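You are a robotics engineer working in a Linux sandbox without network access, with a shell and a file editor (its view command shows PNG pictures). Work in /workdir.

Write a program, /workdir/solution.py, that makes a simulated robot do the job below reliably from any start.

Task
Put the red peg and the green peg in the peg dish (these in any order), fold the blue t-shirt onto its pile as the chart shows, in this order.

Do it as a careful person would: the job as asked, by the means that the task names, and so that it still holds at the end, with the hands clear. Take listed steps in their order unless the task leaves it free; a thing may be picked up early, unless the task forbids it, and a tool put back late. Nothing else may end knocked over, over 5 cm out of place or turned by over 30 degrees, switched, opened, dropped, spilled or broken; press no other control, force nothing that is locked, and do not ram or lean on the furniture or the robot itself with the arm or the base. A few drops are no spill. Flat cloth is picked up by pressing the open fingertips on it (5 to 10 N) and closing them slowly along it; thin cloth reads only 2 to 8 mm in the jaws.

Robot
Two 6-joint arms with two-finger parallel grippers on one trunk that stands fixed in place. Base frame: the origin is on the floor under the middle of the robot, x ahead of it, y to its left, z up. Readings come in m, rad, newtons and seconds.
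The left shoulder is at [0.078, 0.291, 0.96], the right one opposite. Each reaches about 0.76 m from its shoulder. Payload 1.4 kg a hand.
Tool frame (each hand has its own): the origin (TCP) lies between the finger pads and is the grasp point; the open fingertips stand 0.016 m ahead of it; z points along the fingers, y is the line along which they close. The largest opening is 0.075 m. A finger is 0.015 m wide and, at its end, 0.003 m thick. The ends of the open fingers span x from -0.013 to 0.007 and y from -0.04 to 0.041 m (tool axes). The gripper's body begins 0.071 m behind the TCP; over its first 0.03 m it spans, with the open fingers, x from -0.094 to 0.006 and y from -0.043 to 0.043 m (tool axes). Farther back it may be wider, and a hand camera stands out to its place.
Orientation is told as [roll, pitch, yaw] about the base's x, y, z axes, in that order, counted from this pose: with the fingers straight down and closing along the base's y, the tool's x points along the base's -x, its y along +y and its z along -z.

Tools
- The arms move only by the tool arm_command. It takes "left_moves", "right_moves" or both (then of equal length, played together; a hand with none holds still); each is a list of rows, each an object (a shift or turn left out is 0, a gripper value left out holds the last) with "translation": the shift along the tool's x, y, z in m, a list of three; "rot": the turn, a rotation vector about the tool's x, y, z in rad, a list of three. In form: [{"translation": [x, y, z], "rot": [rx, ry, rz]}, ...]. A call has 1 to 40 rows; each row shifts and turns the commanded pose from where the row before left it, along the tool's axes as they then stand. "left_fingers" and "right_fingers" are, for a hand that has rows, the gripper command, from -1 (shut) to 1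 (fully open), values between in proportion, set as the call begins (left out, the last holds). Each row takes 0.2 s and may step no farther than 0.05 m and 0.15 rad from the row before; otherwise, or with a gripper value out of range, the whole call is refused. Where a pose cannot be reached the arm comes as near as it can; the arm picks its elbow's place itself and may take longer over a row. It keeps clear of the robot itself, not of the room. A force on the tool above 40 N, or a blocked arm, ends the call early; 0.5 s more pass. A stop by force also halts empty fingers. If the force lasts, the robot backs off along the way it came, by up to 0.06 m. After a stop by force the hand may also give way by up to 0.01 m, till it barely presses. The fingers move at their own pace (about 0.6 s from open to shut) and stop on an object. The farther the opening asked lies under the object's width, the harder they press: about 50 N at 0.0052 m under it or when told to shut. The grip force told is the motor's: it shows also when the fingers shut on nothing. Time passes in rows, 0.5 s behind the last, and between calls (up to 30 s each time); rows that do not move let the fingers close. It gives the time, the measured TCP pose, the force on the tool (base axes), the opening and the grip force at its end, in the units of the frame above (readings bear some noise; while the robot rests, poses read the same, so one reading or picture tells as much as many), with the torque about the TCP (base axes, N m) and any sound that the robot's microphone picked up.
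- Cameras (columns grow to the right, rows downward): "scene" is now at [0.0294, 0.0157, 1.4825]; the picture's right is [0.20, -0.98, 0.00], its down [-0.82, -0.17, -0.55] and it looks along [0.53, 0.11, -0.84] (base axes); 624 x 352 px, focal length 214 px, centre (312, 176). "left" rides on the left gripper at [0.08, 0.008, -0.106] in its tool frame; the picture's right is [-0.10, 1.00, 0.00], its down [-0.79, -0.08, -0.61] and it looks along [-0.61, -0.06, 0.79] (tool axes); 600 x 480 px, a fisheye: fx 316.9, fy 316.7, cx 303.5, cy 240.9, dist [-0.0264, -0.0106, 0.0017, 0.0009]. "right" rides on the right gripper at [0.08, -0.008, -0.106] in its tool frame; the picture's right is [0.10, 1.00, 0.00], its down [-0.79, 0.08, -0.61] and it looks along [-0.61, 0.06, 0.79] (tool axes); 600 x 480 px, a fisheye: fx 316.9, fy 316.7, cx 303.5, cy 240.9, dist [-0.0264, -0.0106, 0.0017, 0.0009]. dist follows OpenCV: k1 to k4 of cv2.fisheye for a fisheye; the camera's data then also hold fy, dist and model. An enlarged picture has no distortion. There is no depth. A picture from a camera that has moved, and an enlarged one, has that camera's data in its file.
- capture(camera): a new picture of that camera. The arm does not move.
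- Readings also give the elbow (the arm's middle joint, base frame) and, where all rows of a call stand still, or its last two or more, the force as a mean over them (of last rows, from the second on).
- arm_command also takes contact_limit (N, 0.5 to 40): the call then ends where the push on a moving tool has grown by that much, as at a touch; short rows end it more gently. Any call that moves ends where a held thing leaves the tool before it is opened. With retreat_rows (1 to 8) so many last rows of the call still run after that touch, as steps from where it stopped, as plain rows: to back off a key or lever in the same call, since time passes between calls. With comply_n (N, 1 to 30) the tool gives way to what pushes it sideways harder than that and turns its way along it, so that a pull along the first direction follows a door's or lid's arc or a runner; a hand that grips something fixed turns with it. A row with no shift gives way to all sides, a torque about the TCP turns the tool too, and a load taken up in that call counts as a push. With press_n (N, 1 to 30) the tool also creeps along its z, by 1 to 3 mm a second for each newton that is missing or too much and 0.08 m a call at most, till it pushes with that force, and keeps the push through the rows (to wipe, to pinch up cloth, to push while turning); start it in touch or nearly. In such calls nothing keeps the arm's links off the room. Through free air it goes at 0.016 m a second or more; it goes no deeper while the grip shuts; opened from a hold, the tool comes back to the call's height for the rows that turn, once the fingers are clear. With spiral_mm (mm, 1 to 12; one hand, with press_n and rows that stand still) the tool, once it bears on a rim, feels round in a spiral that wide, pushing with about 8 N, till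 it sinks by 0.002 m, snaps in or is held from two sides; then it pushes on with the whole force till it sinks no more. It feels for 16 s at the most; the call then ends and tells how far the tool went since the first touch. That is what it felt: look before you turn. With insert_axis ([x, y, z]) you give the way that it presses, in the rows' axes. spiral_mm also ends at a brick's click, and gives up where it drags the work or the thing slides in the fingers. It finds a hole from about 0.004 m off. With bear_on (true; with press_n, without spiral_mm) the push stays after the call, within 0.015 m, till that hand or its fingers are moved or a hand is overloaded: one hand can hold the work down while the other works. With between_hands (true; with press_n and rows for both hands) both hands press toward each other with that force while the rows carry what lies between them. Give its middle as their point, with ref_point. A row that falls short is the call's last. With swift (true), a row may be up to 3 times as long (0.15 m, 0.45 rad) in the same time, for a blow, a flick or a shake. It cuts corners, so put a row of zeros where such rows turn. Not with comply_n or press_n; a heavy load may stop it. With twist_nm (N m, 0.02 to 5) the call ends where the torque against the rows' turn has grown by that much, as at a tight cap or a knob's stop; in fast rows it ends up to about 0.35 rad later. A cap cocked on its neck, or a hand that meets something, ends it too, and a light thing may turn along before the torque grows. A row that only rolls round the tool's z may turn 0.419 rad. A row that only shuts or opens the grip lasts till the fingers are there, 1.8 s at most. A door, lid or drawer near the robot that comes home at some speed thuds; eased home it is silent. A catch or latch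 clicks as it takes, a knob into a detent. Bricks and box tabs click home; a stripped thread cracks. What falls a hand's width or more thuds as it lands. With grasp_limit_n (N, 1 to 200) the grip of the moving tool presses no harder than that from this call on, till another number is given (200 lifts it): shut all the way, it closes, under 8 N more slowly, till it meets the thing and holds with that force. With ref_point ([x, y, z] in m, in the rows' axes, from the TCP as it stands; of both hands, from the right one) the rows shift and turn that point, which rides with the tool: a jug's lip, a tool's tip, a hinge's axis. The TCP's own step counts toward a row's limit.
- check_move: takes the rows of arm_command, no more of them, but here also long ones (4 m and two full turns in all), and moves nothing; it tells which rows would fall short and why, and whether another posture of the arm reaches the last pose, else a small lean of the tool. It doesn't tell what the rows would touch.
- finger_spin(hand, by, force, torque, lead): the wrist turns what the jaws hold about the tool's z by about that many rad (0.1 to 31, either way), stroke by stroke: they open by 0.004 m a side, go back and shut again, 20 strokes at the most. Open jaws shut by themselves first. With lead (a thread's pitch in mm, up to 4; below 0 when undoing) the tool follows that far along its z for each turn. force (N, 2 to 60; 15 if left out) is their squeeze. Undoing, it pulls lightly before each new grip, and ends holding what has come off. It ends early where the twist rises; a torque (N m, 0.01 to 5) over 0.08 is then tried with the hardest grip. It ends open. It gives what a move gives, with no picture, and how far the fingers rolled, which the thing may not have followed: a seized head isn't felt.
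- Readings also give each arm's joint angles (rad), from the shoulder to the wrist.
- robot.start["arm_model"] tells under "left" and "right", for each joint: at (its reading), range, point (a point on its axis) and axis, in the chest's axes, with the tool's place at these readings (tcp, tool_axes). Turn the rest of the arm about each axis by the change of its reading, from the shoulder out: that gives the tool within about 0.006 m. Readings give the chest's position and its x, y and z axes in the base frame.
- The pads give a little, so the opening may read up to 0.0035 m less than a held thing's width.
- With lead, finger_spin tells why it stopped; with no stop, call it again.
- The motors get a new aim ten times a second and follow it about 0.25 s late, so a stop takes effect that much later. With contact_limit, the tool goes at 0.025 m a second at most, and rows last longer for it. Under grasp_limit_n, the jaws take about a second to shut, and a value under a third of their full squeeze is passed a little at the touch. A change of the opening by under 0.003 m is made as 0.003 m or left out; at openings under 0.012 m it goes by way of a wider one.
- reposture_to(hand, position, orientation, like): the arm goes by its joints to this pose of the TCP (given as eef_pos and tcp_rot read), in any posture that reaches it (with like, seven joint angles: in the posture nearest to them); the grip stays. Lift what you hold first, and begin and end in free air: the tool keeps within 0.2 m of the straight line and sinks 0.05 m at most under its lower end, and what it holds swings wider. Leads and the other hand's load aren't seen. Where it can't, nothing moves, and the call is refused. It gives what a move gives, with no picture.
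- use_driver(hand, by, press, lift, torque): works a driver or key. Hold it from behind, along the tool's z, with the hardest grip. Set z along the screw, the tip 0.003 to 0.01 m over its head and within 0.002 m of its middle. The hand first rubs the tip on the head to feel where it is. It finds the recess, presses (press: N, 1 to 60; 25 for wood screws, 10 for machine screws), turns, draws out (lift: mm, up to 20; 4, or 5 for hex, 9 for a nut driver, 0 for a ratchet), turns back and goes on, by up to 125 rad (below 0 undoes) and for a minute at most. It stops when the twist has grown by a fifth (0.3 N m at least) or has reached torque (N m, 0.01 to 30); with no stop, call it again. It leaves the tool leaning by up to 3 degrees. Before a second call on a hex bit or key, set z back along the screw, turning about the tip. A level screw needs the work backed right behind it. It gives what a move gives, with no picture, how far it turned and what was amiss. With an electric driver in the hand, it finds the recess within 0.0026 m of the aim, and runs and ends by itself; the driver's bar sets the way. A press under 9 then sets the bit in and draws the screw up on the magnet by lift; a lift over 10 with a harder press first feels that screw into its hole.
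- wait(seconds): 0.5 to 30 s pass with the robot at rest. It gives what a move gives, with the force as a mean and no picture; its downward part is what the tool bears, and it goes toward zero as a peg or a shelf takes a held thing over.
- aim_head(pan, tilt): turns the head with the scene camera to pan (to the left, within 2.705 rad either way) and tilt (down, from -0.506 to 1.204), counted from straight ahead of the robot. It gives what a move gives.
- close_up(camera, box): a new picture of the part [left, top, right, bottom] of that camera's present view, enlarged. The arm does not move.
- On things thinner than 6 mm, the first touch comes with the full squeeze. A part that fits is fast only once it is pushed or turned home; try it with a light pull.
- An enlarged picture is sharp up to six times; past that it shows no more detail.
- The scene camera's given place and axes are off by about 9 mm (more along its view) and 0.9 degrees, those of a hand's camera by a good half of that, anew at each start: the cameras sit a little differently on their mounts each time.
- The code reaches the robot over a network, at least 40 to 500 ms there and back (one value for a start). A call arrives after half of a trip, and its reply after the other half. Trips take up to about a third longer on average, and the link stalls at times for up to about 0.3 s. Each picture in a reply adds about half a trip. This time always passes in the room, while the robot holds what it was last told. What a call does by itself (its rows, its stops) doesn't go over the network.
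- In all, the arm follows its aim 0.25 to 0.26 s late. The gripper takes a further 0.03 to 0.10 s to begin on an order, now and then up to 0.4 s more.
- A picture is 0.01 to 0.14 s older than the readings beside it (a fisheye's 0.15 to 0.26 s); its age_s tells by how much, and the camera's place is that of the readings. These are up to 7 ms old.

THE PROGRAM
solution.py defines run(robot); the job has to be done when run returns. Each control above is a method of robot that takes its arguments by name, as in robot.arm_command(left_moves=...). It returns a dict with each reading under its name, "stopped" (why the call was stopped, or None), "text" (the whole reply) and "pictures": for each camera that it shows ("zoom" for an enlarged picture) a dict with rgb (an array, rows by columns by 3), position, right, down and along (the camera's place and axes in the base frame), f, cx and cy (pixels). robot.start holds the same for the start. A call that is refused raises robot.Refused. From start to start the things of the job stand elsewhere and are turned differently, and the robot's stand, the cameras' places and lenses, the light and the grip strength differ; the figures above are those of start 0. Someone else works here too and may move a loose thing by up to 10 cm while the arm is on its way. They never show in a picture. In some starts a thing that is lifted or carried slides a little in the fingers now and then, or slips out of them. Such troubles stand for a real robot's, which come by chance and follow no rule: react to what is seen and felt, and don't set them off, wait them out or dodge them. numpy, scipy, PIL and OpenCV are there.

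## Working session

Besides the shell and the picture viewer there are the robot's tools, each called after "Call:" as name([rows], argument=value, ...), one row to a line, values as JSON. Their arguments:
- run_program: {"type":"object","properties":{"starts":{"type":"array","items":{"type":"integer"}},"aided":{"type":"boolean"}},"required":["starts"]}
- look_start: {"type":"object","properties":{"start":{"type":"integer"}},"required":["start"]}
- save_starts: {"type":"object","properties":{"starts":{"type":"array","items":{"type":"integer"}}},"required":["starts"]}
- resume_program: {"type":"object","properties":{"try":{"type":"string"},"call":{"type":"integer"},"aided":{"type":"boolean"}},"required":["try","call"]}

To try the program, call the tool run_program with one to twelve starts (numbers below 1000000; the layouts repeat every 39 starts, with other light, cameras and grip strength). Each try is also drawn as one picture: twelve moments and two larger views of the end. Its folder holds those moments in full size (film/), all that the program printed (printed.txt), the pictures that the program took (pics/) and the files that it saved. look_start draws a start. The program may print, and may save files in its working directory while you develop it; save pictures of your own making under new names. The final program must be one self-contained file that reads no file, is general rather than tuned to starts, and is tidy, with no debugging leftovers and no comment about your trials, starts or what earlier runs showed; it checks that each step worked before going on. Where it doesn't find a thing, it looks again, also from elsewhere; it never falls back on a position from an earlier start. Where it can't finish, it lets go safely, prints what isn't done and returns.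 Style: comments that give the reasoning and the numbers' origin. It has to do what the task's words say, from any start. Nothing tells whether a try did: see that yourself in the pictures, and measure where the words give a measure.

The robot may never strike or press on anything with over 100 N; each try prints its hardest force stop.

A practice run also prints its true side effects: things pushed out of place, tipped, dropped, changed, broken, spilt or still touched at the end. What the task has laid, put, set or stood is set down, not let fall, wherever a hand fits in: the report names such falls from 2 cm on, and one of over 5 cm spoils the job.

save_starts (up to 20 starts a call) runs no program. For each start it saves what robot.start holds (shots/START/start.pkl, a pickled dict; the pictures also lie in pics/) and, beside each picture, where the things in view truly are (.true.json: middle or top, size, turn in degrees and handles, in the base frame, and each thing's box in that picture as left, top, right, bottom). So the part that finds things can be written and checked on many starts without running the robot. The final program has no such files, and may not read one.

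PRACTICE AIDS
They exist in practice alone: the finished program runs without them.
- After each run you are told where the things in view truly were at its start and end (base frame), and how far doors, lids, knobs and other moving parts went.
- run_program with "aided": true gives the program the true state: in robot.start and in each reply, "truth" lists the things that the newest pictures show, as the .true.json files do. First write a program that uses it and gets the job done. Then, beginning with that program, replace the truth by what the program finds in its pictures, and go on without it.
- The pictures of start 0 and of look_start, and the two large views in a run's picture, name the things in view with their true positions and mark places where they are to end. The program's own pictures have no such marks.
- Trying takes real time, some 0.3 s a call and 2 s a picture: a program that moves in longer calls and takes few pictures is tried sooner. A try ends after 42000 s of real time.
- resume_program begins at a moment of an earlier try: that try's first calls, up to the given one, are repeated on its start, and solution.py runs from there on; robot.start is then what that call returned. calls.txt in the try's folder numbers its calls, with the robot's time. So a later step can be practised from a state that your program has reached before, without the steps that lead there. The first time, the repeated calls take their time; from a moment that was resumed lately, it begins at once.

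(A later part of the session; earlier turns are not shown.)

```bash
cd /workdir; cat tools/sheet.py tools/load.py tools/fake.py; ls view; cat shots/0/pics/000_scene.true.json | head -150
```

```text
import sys, numpy as np, cv2
def sheet(ims, cols, out, scale=1.0, labels=None):
    ims=[cv2.imread(i) if isinstance(i,str) else i for i in ims]
    ims=[cv2.resize(i,None,fx=scale,fy=scale,interpolation=cv2.INTER_AREA if scale<1 else cv2.INTER_CUBIC) for i in ims]
    h=max(i.shape[0] for i in ims); w=max(i.shape[1] for i in ims)
    rows=(len(ims)+cols-1)//cols
    S=np.zeros((rows*h,cols*w,3),np.uint8)
    for k,i in enumerate(ims):
        if i.ndim==2: i=cv2.cvtColor(i,cv2.COLOR_GRAY2BGR)
        r,c=divmod(k,cols); S[r*h:r*h+i.shape[0],c*w:c*w+i.shape[1]]=i
        if labels: 
            cv2.putText(S,str(labels[k]),(c*w+4,r*h+16),0,0.5,(0,0,0),3); cv2.putText(S,str(labels[k]),(c*w+4,r*h+16),0,0.5,(0,255,255),1)
    cv2.imwrite(out,S)
if __name__=='__main__':
    out,cols,scale=sys.argv[1],int(sys.argv[2]),float(sys.argv[3])
    fs=sys.argv[4:]
    sheet(fs,cols,out,scale,[f.split('/')[-1][:-4] for f in fs])
import json, glob, numpy as np, cv2, sys
sys.path.insert(0,'/workdir/src')
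def load(f):
    c=json.load(open(f[:-4]+'.json'))
    for k in ('position','right','down','along','dist'):
        if k in c: c[k]=np.array(c[k])
    c['rgb']=cv2.imread(f)[...,::-1].copy()
    return c
# dry run: ideal arms, the start's picture, to catch slips in the code
import pickle, json, sys, os, numpy as np
from scipy.spatial.transform import Rotation as Rot
sys.path.insert(0,'/workdir/src'); import kin
class Fake:
    class Refused(Exception): pass
    def __init__(s,n):
        s.start=pickle.load(open(f'/workdir/shots/{n}/start.pkl','rb')); s.truth=sum((json.load(open(f'/workdir/shots/{n}/pics/000_{c}.true.json'))['things'] for c in ('scene','left','right')),[])
        s.start['truth']=s.truth; s.st=dict(s.start); s.P={h:(np.array(s.st[h+'_eef_pos']),kin.rpy2R(s.st[h+'_tcp_rot'])) for h in kin.SIDE}
    def arm_command(s,**kw):
        k=3 if kw.get('swift') else 1
        for h in kin.SIDE:
            for i,r in enumerate(kw.get(h+'_moves',[])):
                assert np.linalg.norm(r['translation'])<=0.05*k and np.linalg.norm(r['rot'])<=0.15*k
                p,R=s.P[h]; s.P[h]=(p+R@r['translation'],R@Rot.from_rotvec(r['rot']).as_matrix()); q=kin.ik(h,*s.P[h])
                if q is None or (q<kin.LO).any() or (q>kin.HI).any(): print('unreachable',s.st['t'],h,i,s.P[h][0],q)
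            s.st[h+'_eef_pos']=s.P[h][0]; s.st[h+'_tcp_rot']=kin.R2rpy(s.P[h][1])
        s.st['t']+=0.7+0.2*max(len(kw.get(h+'_moves',[])) for h in kin.SIDE); s.st['text']=''
        return dict(s.st)
    def capture(s,camera): return dict(s.st,pictures={camera:s.start['pictures'][camera]})
    def close_up(s,camera,box): return s.capture(camera)
    def aim_head(s,**k): return s.st
os.makedirs('/tmp/fk',exist_ok=True); os.chdir('/tmp/fk')
for n in sys.argv[1:]:
    g={}; exec(open('/workdir/solution.py').read(),g); f=Fake(int(n)); g['run'](f); print(n,'time',f.st['t']); os.system('grep "NO FIT" log.txt')
a.png
b.png
{"time_s": 0.0, "things": [{"name": "peg", "centre": [0.525, 0.136, 0.748], "size": [0.072, 0.017, 0.016], "yaw": 1.0, "tilt": 0, "foot_top_z": [0.74, 0.756], "box": [304, 162, 311, 179]}, {"name": "peg dish", "top": [0.528, 0.279, 0.744], "size": [0.122, 0.112], "yaw": -62.0}, {"name": "peg", "centre": [0.42, -0.25, 0.748], "size": [0.072, 0.017, 0.016], "yaw": 101.0, "tilt": 0, "foot_top_z": [0.74, 0.756]}, {"name": "blue t-shirt", "centre": [0.592, -0.115, 0.766], "corners": [[0.646, -0.014, 0.748], [0.489, -0.059, 0.745], [0.516, -0.181, 0.771], [0.672, -0.223, 0.747]], "top_z": 0.813, "own_corners": [[0.608, -0.125, 0.741], [0.586, -0.062, 0.741], [0.571, -0.023, 0.745], [0.643, -0.2, 0.741]], "lies_open": 0.24, "neck": [0.613, -0.002, 0.741], "box": [336, 148, 392, 188]}, {"name": "peg dish", "centre": [0.528, 0.279, 0.755], "size": [0.13, 0.12, 0.03], "yaw": -62.0, "tilt": 0, "foot_top_z": [0.74, 0.77], "box": [268, 166, 293, 179]}, {"name": "folded blue t-shirt", "centre": [0.603, -0.374, 0.771], "size": [0.189, 0.229, 0.021], "yaw": -88.0, "tilt": 0, "foot_top_z": [0.761, 0.782], "box": [418, 151, 467, 198]}]}
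```

```bash
cd /workdir; for d in runs/007_start*; do echo $d; ls $d | head -20; ls $d/pics | grep png | tr '\n' ' '; echo; done; cat runs/007_start2/log.txt | cut -c1-260 | head -150
```

```text
runs/007_start2
calls.txt
film
film.png
log.txt
pics
printed.txt
solution.py
000_left.png 000_right.png 000_scene.png 017_zoom.png 021_left.png 023_left.png 025_zoom.png 029_right.png 031_right.png 039_zoom.png 044_zoom.png 
runs/007_start25
calls.txt
film
film.png
log.txt
pics
printed.txt
solution.py
000_left.png 000_right.png 000_scene.png 010_zoom.png 014_left.png 016_left.png 019_zoom.png 022_right.png 025_right.png 033_zoom.png 038_zoom.png 042_left.png 045_left.png 050_zoom.png 055_zoom.png 
runs/007_start32
calls.txt
film
film.png
log.txt
pics
printed.txt
solution.py
000_left.png 000_right.png 000_scene.png 015_zoom.png 019_left.png 021_left.png 023_zoom.png 027_right.png 030_right.png 033_zoom.png 038_zoom.png 041_left.png 044_left.png 049_zoom.png 055_zoom.png 
runs/007_start38
calls.txt
film
film.png
log.txt
pics
printed.txt
solution.py
000_left.png 000_right.png 000_scene.png 017_zoom.png 021_left.png 023_left.png 026_zoom.png 029_right.png 032_right.png 038_zoom.png 043_zoom.png 047_left.png 050_left.png 055_zoom.png 057_zoom.png 062_zoom.png 
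runs/007_start4
calls.txt
film
film.png
log.txt
pics
printed.txt
solution.py
000_left.png 000_right.png 000_scene.png 010_zoom.png 013_left.png 016_left.png 018_zoom.png 022_right.png 024_right.png 032_zoom.png 037_zoom.png 041_left.png 043_left.png 048_zoom.png 052_zoom.png 056_left.png 057_right.png 059_left.png 060_right.png 064_zoom.png 066_zoom.png 071_zoom.png 
runs/007_start5
calls.txt
film
film.png
log.txt
pics
printed.txt
solution.py
000_left.png 000_right.png 000_scene.png 010_zoom.png 014_left.png 016_left.png 019_zoom.png 022_right.png 025_right.png 031_zoom.png 036_zoom.png 039_left.png 042_left.png 047_zoom.png 049_zoom.png 054_zoom.png 
t=1.9 rows 6 real 4.8  None
   left p=[0.1995 0.4525 1.0006] err=[-0.5  2.5  0.6] rerr=[0.1 0.6 0.2] F=[1.3, 0.4, 1.3] T=[-0.01, 0.09, 0.04] w=0.0749 gf=0.1
   right p=[ 0.2005 -0.4506  0.9998] err=[ 0.5 -0.6 -0.2] rerr=[-0.1  1.   0.6] F=[0.4, 0.3, 0.1] T=[-0.01, 0.02, 0.04] w=0.0749 gf=0.0
t=6.4 rows 11 real 8.1  0.2
   left p=[0.3126 0.2721 0.7661] err=[2.9 1.5 5.2] rerr=[ 0.3 -0.8  0.7] F=[0.6, 0.8, 1.9] T=[0.04, 0.03, 0.03] w=0.0449 gf=0.1
t=7.5 rows 1 real 5.3  -1
   left p=[0.3119 0.2712 0.7649] err=[2.2 0.6 4. ] rerr=[ 0.3 -0.7  0.5] F=[0.4, 0.0, 1.0] T=[-0.02, 0.02, 0.03] w=0.0135 gf=51.9
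t=11.4 rows 14 real 17.6  None
   left p=[0.3029 0.6044 0.7757] err=[ 2.9  4.4 11.7] rerr=[ 0.4 -0.9 -0.3] F=[0.7, 0.5, 1.6] T=[0.0, -0.03, -0.06] w=0.0 gf=36.4
   !! stopped in row 14 (left hand): the held thing left the tool; the commanded pose is now the measured one
t=12.9 rows 3 real 7.2  -0.2
   left p=[0.3021 0.603  0.8559] err=[-0.8 -1.4 -9.8] rerr=[-0.5  0.4  0.2] F=[0.5, -0.8, -3.1] T=[0.03, -0.04, 0.01] w=0.03 gf=0.1
t=14.2 rows 3 real 2.9 {'swift': True} None
   left p=[0.2051 0.4498 1.003 ] err=[ 5.1 -0.2  3. ] rerr=[ 0.5 -0.8 -0.4] F=[-1.6, 0.5, 0.2] T=[0.02, -0.05, -0.06] w=0.03 gf=0.0
t=17.7 rows 14 real 7.7  0.2
   right p=[ 0.4407 -0.0821  0.7646] err=[-3.  -0.6  3.7] rerr=[ 0.  -0.1 -0.1] F=[0.1, -0.1, 1.1] T=[-0.08, 0.06, -0.02] w=0.0449 gf=0.1
t=19.3 rows 1 real 6.3  -1
   right p=[ 0.4398 -0.0822  0.7632] err=[-3.9 -0.7  2.3] rerr=[-0.1  0.1 -0.1] F=[-1.2, -0.4, 2.5] T=[0.02, -0.01, 0.01] w=0.0139 gf=51.9
t=23.6 rows 18 real 20.1  None
   right p=[ 0.3003 -0.6022  0.7722] err=[ 0.3 -2.2  8.2] rerr=[-0.6  0.2  0.5] F=[0.4, -0.7, 3.7] T=[-0.01, -0.03, -0.02] w=0.0139 gf=52.1
t=25.1 rows 3 real 5.7  -0.2
   right p=[ 0.2993 -0.5972  0.8443] err=[-0.7  2.8 -9.7] rerr=[0.7 1.2 0.6] F=[-2.8, 3.7, -0.6] T=[-0.02, -0.07, 0.03] w=0.0297 gf=0.1
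t=26.4 rows 3 real 4.1 {'swift': True} None
   right p=[ 0.1999 -0.4555  1.0034] err=[-0.1 -5.5  3.4] rerr=[-1.1  0.3  0.3] F=[0.5, -1.6, 0.8] T=[-0.04, 0.03, 0.05] w=0.0297 gf=0.2
   shirt {'centre': [0.461, 0.1, 0.766], 'corners': [[0.497, 0.209, 0.748], [0.35, 0.137, 0.745], [0.397, 0.022, 0.771], [0.558, 0.007, 0.747]], 'top_z': 0.813, 'own_corners': [[0.479, 0.093, 0.741], [0.446, 0.151, 0.741], [0.424, 0.187, 0.745], [0.526, 0.025,
area 0.034811999999999996
pinch left [0.4378 0.2398] [ 0.4525 -0.8918] [ 0.     -0.15    0.4696]
t=28.6 rows 5 real 5.5 {'swift': True} 0.06666666666666665
   left p=[0.4389 0.2294 0.826 ] err=[-2.2  1.4 -0.9] rerr=[-0.2 -0.4 -0. ] F=[-4.0, 1.3, -0.7] T=[-0.04, -0.02, -0.07] w=0.0399 gf=0.0
t=30.3 rows 5 real 32.9  None
   left p=[0.4448 0.2281 0.7583] err=[ 3.7  0.1 16.4] rerr=[-0.3 -0.7 -0.1] F=[-4.7, 1.2, 9.8] T=[-0.11, 0.0, -0.04] w=0.0399 gf=0.0
   shirt {'centre': [0.461, 0.1, 0.765], 'corners': [[0.483, 0.218, 0.742], [0.35, 0.137, 0.745], [0.397, 0.023, 0.772], [0.559, 0.007, 0.747]], 'top_z': 0.812, 'own_corners': [[0.479, 0.093, 0.741], [0.446, 0.151, 0.741], [0.424, 0.188, 0.745], [0.526, 0.025,
t=31.9 rows 1 real 33.0  -1
   left p=[0.4521 0.2261 0.7587] err=[11.  -1.9 16.8] rerr=[-0.8 -2.4 -0.2] F=[-1.6, 1.0, 10.7] T=[-0.02, 0.05, 0.02] w=0.001 gf=52.5
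   shirt {'centre': [0.461, 0.102, 0.764], 'corners': [[0.474, 0.228, 0.741], [0.35, 0.137, 0.745], [0.397, 0.023, 0.773], [0.565, 0.009, 0.744]], 'top_z': 0.81, 'own_corners': [[0.479, 0.093, 0.741], [0.446, 0.151, 0.741], [0.424, 0.188, 0.744], [0.526, 0.025
t=33.3 rows 34 real 25.9  None
   left p=[0.4393 0.2274 0.8313] err=[ -10.7 -112.6   41.3] rerr=[-0.8  3.4 26.6] F=[-0.1, 0.5, -1.8] T=[-0.09, -0.06, 0.0] w=0.0 gf=40.0
   !! stopped in row 3 (left hand): the held thing left the tool; the commanded pose is now the measured one
   shirt {'centre': [0.461, 0.101, 0.764], 'corners': [[0.472, 0.226, 0.746], [0.349, 0.137, 0.746], [0.397, 0.023, 0.772], [0.565, 0.01, 0.744]], 'top_z': 0.811, 'own_corners': [[0.479, 0.093, 0.741], [0.445, 0.151, 0.741], [0.423, 0.187, 0.745], [0.526, 0.02
area 0.034956
pinch right [0.479 0.093] [ 0.9999 -0.0147] [-0.     -0.55    1.5561]
t=36.0 rows 8 real 12.2 {'swift': True} 0.06666666666666665
   right p=[0.4906 0.0751 0.8235] err=[-0.3 -9.4 -3.8] rerr=[-0.6 -0.7 -0.5] F=[-3.7, -1.4, 0.0] T=[-0.05, -0.05, -0.05] w=0.0396 gf=0.0
t=37.6 rows 5 real 44.3  None
   right p=[0.494 0.082 0.766] err=[ 3.1 -2.5 23.7] rerr=[ 0.8 -1.3 -0.2] F=[-6.1, -6.0, 7.0] T=[-0.07, 0.08, 0.04] w=0.0396 gf=0.5
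   shirt {'centre': [0.466, 0.105, 0.757], 'corners': [[0.477, 0.226, 0.742], [0.352, 0.137, 0.745], [0.466, 0.0, 0.75], [0.571, 0.007, 0.751]], 'top_z': 0.796, 'own_corners': [[0.488, 0.103, 0.741], [0.446, 0.155, 0.741], [0.422, 0.189, 0.746], [0.53, 0.028, 
t=39.0 rows 1 real 40.8  -1
   right p=[0.4938 0.0822 0.7648] err=[ 2.9 -2.3 22.5] rerr=[ 0.7 -1.2 -0. ] F=[-4.4, -3.4, 5.7] T=[-0.05, 0.04, -0.08] w=0.0066 gf=51.7
   shirt {'centre': [0.467, 0.106, 0.758], 'corners': [[0.492, 0.217, 0.748], [0.352, 0.136, 0.745], [0.39, 0.046, 0.774], [0.564, 0.018, 0.76]], 'top_z': 0.8, 'own_corners': [[0.49, 0.105, 0.741], [0.446, 0.155, 0.741], [0.422, 0.189, 0.746], [0.53, 0.031, 0.
t=43.2 rows 16 real 116.7  None
   left p=[0.5    0.234  1.1452] err=[ 0.  -1.  -4.8] rerr=[0.6 0.7 0.1] F=[2.6, -0.7, 2.8] T=[-0.01, 0.07, 0.0] w=0.0 gf=40.1
   right p=[ 0.4985 -0.1117  1.1316] err=[ -1.5   3.3 -18.4] rerr=[-1.7  2.3  1.7] F=[3.7, 1.4, -0.2] T=[-0.04, 0.06, 0.17] w=0.0063 gf=52.4
t=44.1 rows 1 real 20.3  None
   left p=[0.5004 0.2597 1.1476] err=[ 0.4 -0.3 -2.4] rerr=[0.  0.4 0.5] F=[2.2, -0.8, 1.4] T=[-0.02, 0.05, 0.05] w=0.0 gf=39.6
   right p=[ 0.4985 -0.1365  1.1334] err=[ -1.5   3.5 -16.6] rerr=[-1.8  2.2  0.9] F=[2.5, 2.3, 1.7] T=[-0.04, 0.03, 0.06] w=0.0063 gf=52.0
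spread 0.39999999999999997 0.3962
t=45.1 rows 1 real 23.4  None
   left p=[0.5004 0.2853 1.1479] err=[ 0.4  0.3 -2.1] rerr=[-0.1  0.3  0.5] F=[1.5, -0.3, 0.8] T=[-0.05, 0.01, 0.04] w=0.0 gf=40.5
   right p=[ 0.501  -0.1622  1.135 ] err=[  1.    2.8 -15. ] rerr=[-1.6  2.2  0.8] F=[1.9, 0.7, 0.8] T=[0.0, 0.0, 0.06] w=0.0063 gf=51.7
spread 0.44999999999999996 0.4475
t=46.0 rows 1 real 20.6  None
   left p=[0.4989 0.3082 1.1484] err=[-1.1 -1.8 -1.6] rerr=[-0.1  0.   0.4] F=[1.0, -0.3, 1.0] T=[-0.03, -0.04, 0.05] w=0.0 gf=40.1
   right p=[ 0.501  -0.188   1.1394] err=[  1.    2.  -10.6] rerr=[-1.4  1.6  0.8] F=[3.8, 1.4, 1.6] T=[-0.03, 0.01, 0.08] w=0.0063 gf=51.6
spread 0.49999999999999994 0.4962
t=46.9 rows 1 real 19.7  None
   left p=[0.4973 0.3332 1.1504] err=[-2.7 -1.8  0.4] rerr=[-0.  -0.4  0.5] F=[-2.8, -1.0, -2.5] T=[-0.03, -0.04, 0.05] w=0.0 gf=39.9
   right p=[ 0.5014 -0.2133  1.1397] err=[  1.4   1.7 -10.3] rerr=[-1.3  1.5  0.8] F=[1.9, 0.8, -0.1] T=[0.0, -0.04, 0.1] w=0.0063 gf=52.5
spread 0.5499999999999999 0.5465
t=47.8 rows 1 real 21.4  None
   left p=[0.4981 0.3591 1.1504] err=[-1.9 -0.9  0.4] rerr=[ 0.  -0.5  0.6] F=[-4.1, -2.1, -3.6] T=[-0.01, -0.08, 0.08] w=0.0 gf=39.9
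   right p=[ 0.5015 -0.2381  1.1432] err=[ 1.5  1.9 -6.8] rerr=[-1.1  1.2  0.7] F=[3.4, 0.9, 1.1] T=[0.0, -0.03, 0.07] w=0.0063 gf=52.1
spread 0.6 0.5972
   shirt {'centre': [0.522, -0.232, 1.069], 'corners': [[0.501, -0.179, 1.031], [0.431, -0.253, 1.027], [0.6, -0.29, 1.096], [0.611, -0.212, 1.084]], 'top_z': 1.189, 'own_corners': [[0.449, -0.229, 0.907], [0.551, -0.269, 0.919], [0.546, -0.195, 1.002], [0.531
t=51.8 rows 15 real 109.9  None
   left p=[0.3244 0.3584 0.775 ] err=[ 4.4 -2.7  3. ] rerr=[-0.6 -0.9  0.3] F=[-2.4, 0.4, 1.4] T=[-0.04, -0.01, -0.01] w=0.0 gf=40.2
   right p=[ 0.3285 -0.2454  0.7776] err=[ 8.5 -4.3  5.6] rerr=[-0.  -2.3  1.3] F=[0.4, -1.1, 5.9] T=[0.01, -0.08, 0.15] w=0.0063 gf=52.3
t=53.3 rows 3 real 57.7  -0.2
   left p=[0.3179 0.3562 0.8559] err=[-2.1 -4.9 -6.1] rerr=[-0.8  0.3  0.3] F=[0.6, 0.2, -1.6] T=[-0.02, -0.06, 0.01] w=0.03 gf=0.1
t=54.6 rows 3 real 53.0 {'swift': True} None
   left p=[0.2008 0.447  0.995 ] err=[ 0.8 -3.  -5. ] rerr=[-0.3  0.3 -0.7] F=[-0.7, -2.1, -2.3] T=[-0.02, 0.0, -0.04] w=0.03 gf=0.0
   shirt {'centre': [0.377, -0.228, 0.768], 'corners': [[0.469, -0.167, 0.751], [0.313, -0.193, 0.753], [0.288, -0.274, 0.764], [0.46, -0.272, 0.791]], 'top_z': 0.82, 'own_corners': [[0.439, -0.244, 0.763], [0.479, -0.22, 0.789], [0.443, -0.168, 0.746], [0.378
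area 0.012652
pinch left [ 0.479 -0.22 ] [-0.3423  0.9396] None
unreachable
```

View /workdir/start0/pics/000_scene.png

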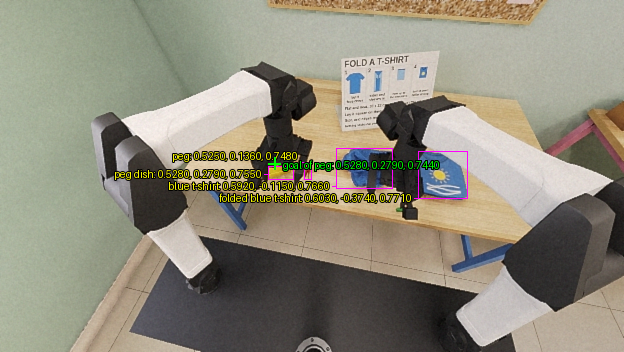

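```bash
cd /workdir; python3 tools/sheet.py view/a.png 3 1.0 runs/007_start4/pics/0{10,18,32,37,48,52,64,66,71}_zoom.png; python3 tools/sheet.py view/b.png 3 1.0 runs/007_start38/pics/0{26,38,43,55,57,62}_zoom.png runs/007_start5/pics/0{47,49,54}_zoom.png; python3 -c "
import cv2;print(cv2.imread('/workdir/view/a.png').shape)"
```

```text
(1056, 1872, 3)
```

View /workdir/view/a.png

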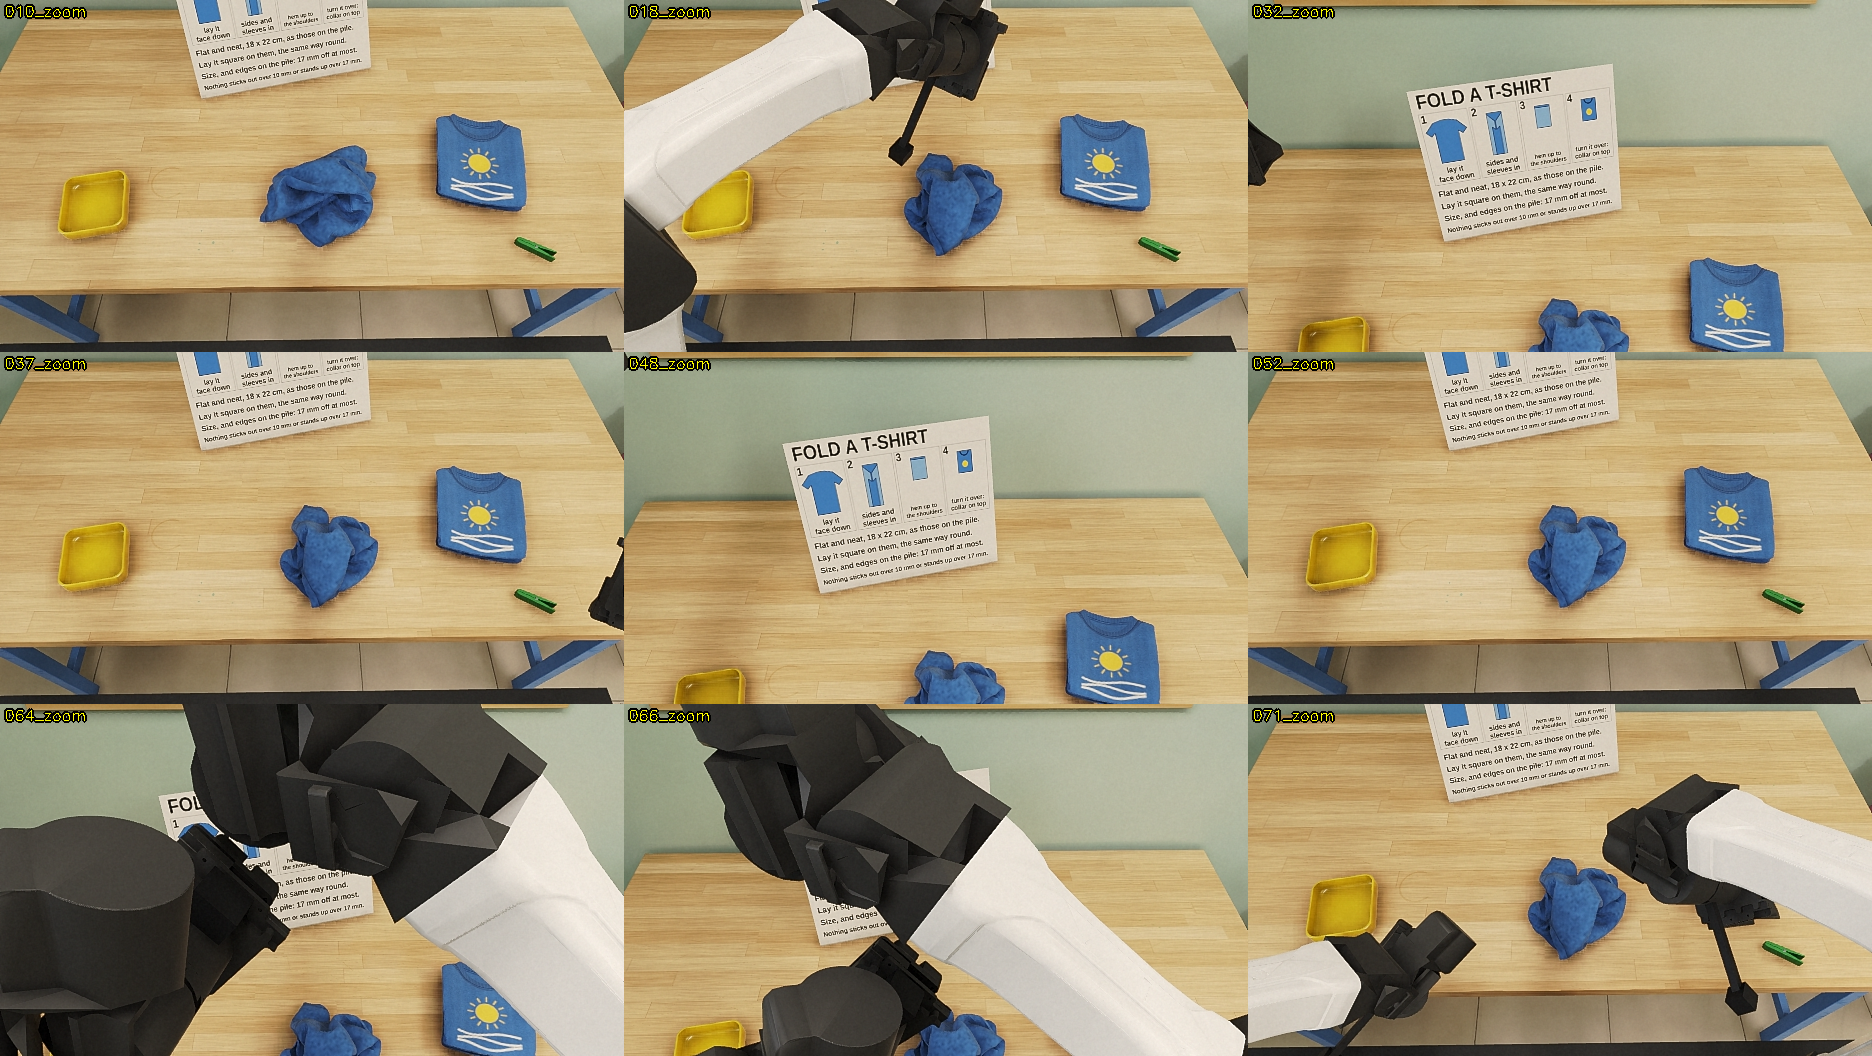

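View /workdir/view/b.png

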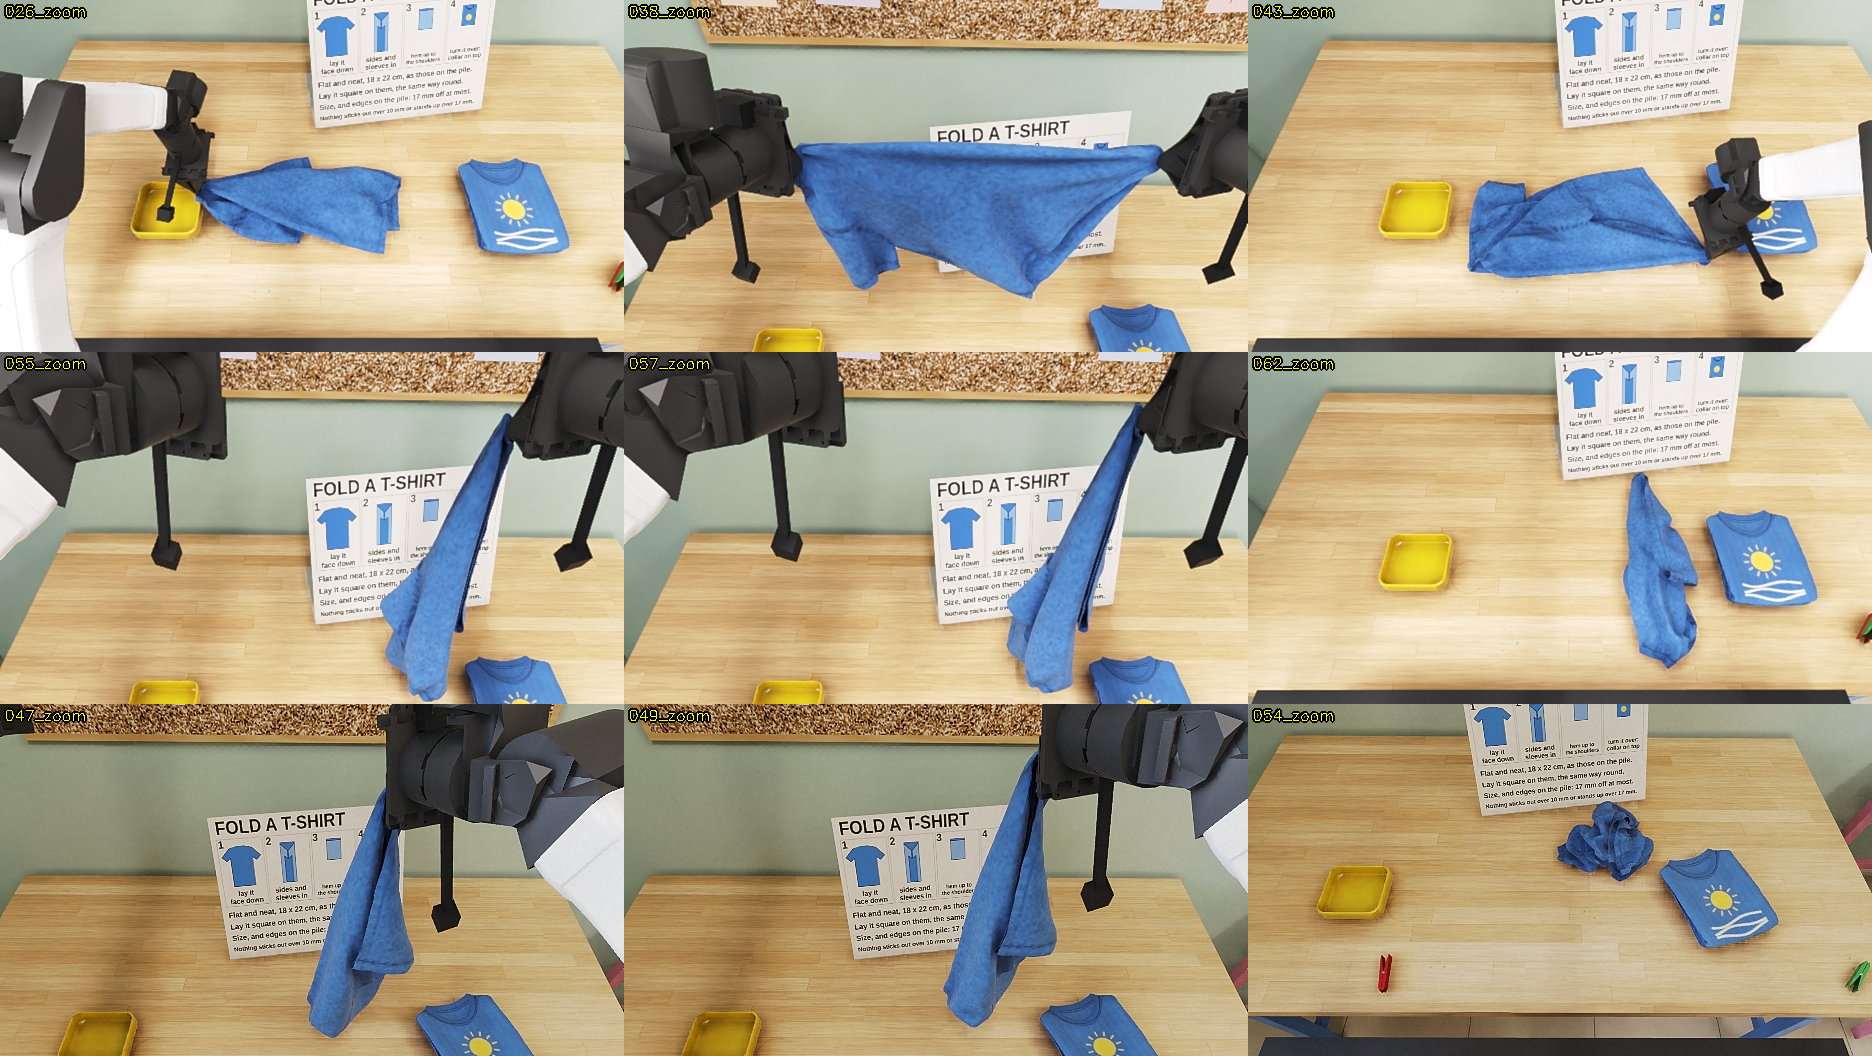

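```bash
cd /workdir; for d in runs/006_start*; do echo $d; ls $d/pics | grep png | tr '\n' ' '; echo; grep -o "lies_open': [0-9.]*" $d/log.txt | cut -d' ' -f2 | tr '\n' ' '; echo; done
```

```text
runs/006_start2
000_left.png 000_right.png 000_scene.png 003_zoom.png 008_left.png 009_right.png 012_left.png 013_right.png 015_scene.png 017_scene.png 018_zoom.png 023_zoom.png 028_left.png 029_right.png 032_left.png 033_right.png 035_scene.png 037_scene.png 038_zoom.png 043_zoom.png 
0.24 0.25 0.25 0.26 0.26 0.18 0.18 0.18 0.62 0.62 0.62 0.6 0.6 0.14 0.16 0.15 0.58 
runs/006_start25
000_left.png 000_right.png 000_scene.png 003_zoom.png 008_left.png 009_right.png 012_left.png 013_right.png 015_scene.png 017_scene.png 018_zoom.png 023_zoom.png 028_left.png 029_right.png 032_left.png 033_right.png 035_scene.png 041_scene.png 042_zoom.png 047_zoom.png 
0.24 0.24 0.24 0.26 0.26 0.17 0.19 0.18 0.63 0.63 0.63 0.62 0.62 0.19 0.21 0.2 0.75 
runs/006_start4
000_left.png 000_right.png 000_scene.png 003_zoom.png 008_left.png 011_left.png 014_scene.png 016_zoom.png 021_right.png 023_right.png 026_scene.png 032_scene.png 033_zoom.png 039_zoom.png 
0.24 0.24 0.24 0.1 0.35 0.35 0.35 0.1 0.09 0.09 0.21 
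runs/006_start5
000_left.png 000_right.png 000_scene.png 003_zoom.png 008_left.png 010_left.png 013_scene.png 015_zoom.png 020_right.png 022_right.png 025_scene.png 029_scene.png 030_zoom.png 035_zoom.png 
0.24 0.24 0.24 0.1 0.46 0.46 0.46 0.2 0.21 0.21 0.63 
runs/006_start6
000_left.png 000_right.png 000_scene.png 003_zoom.png 008_left.png 011_left.png 013_scene.png 015_zoom.png 020_right.png 023_right.png 025_scene.png 027_scene.png 028_zoom.png 033_zoom.png 
0.24 0.24 0.24 0.12 0.39 0.39 0.38 0.21 0.2 0.2 0.54 
runs/006_start8
000_left.png 000_right.png 000_scene.png 003_zoom.png 008_left.png 009_right.png 012_left.png 013_right.png 015_scene.png 017_scene.png 018_zoom.png 024_zoom.png 029_left.png 030_right.png 032_left.png 033_right.png 035_scene.png 037_scene.png 038_zoom.png 043_zoom.png 
0.24 0.24 0.24 0.23 0.23 0.15 0.16 0.16 0.33 0.34 0.34 0.35 0.35 0.34 0.34 0.34 0.35 
```

```bash
cd /workdir; python3 tools/sheet.py view/a.png 3 1.0 runs/006_start2/pics/0{18,23,43}_zoom.png runs/006_start25/pics/0{23,42,47}_zoom.png runs/006_start5/pics/0{15,30,35}_zoom.png
```

```text
(no output)
```

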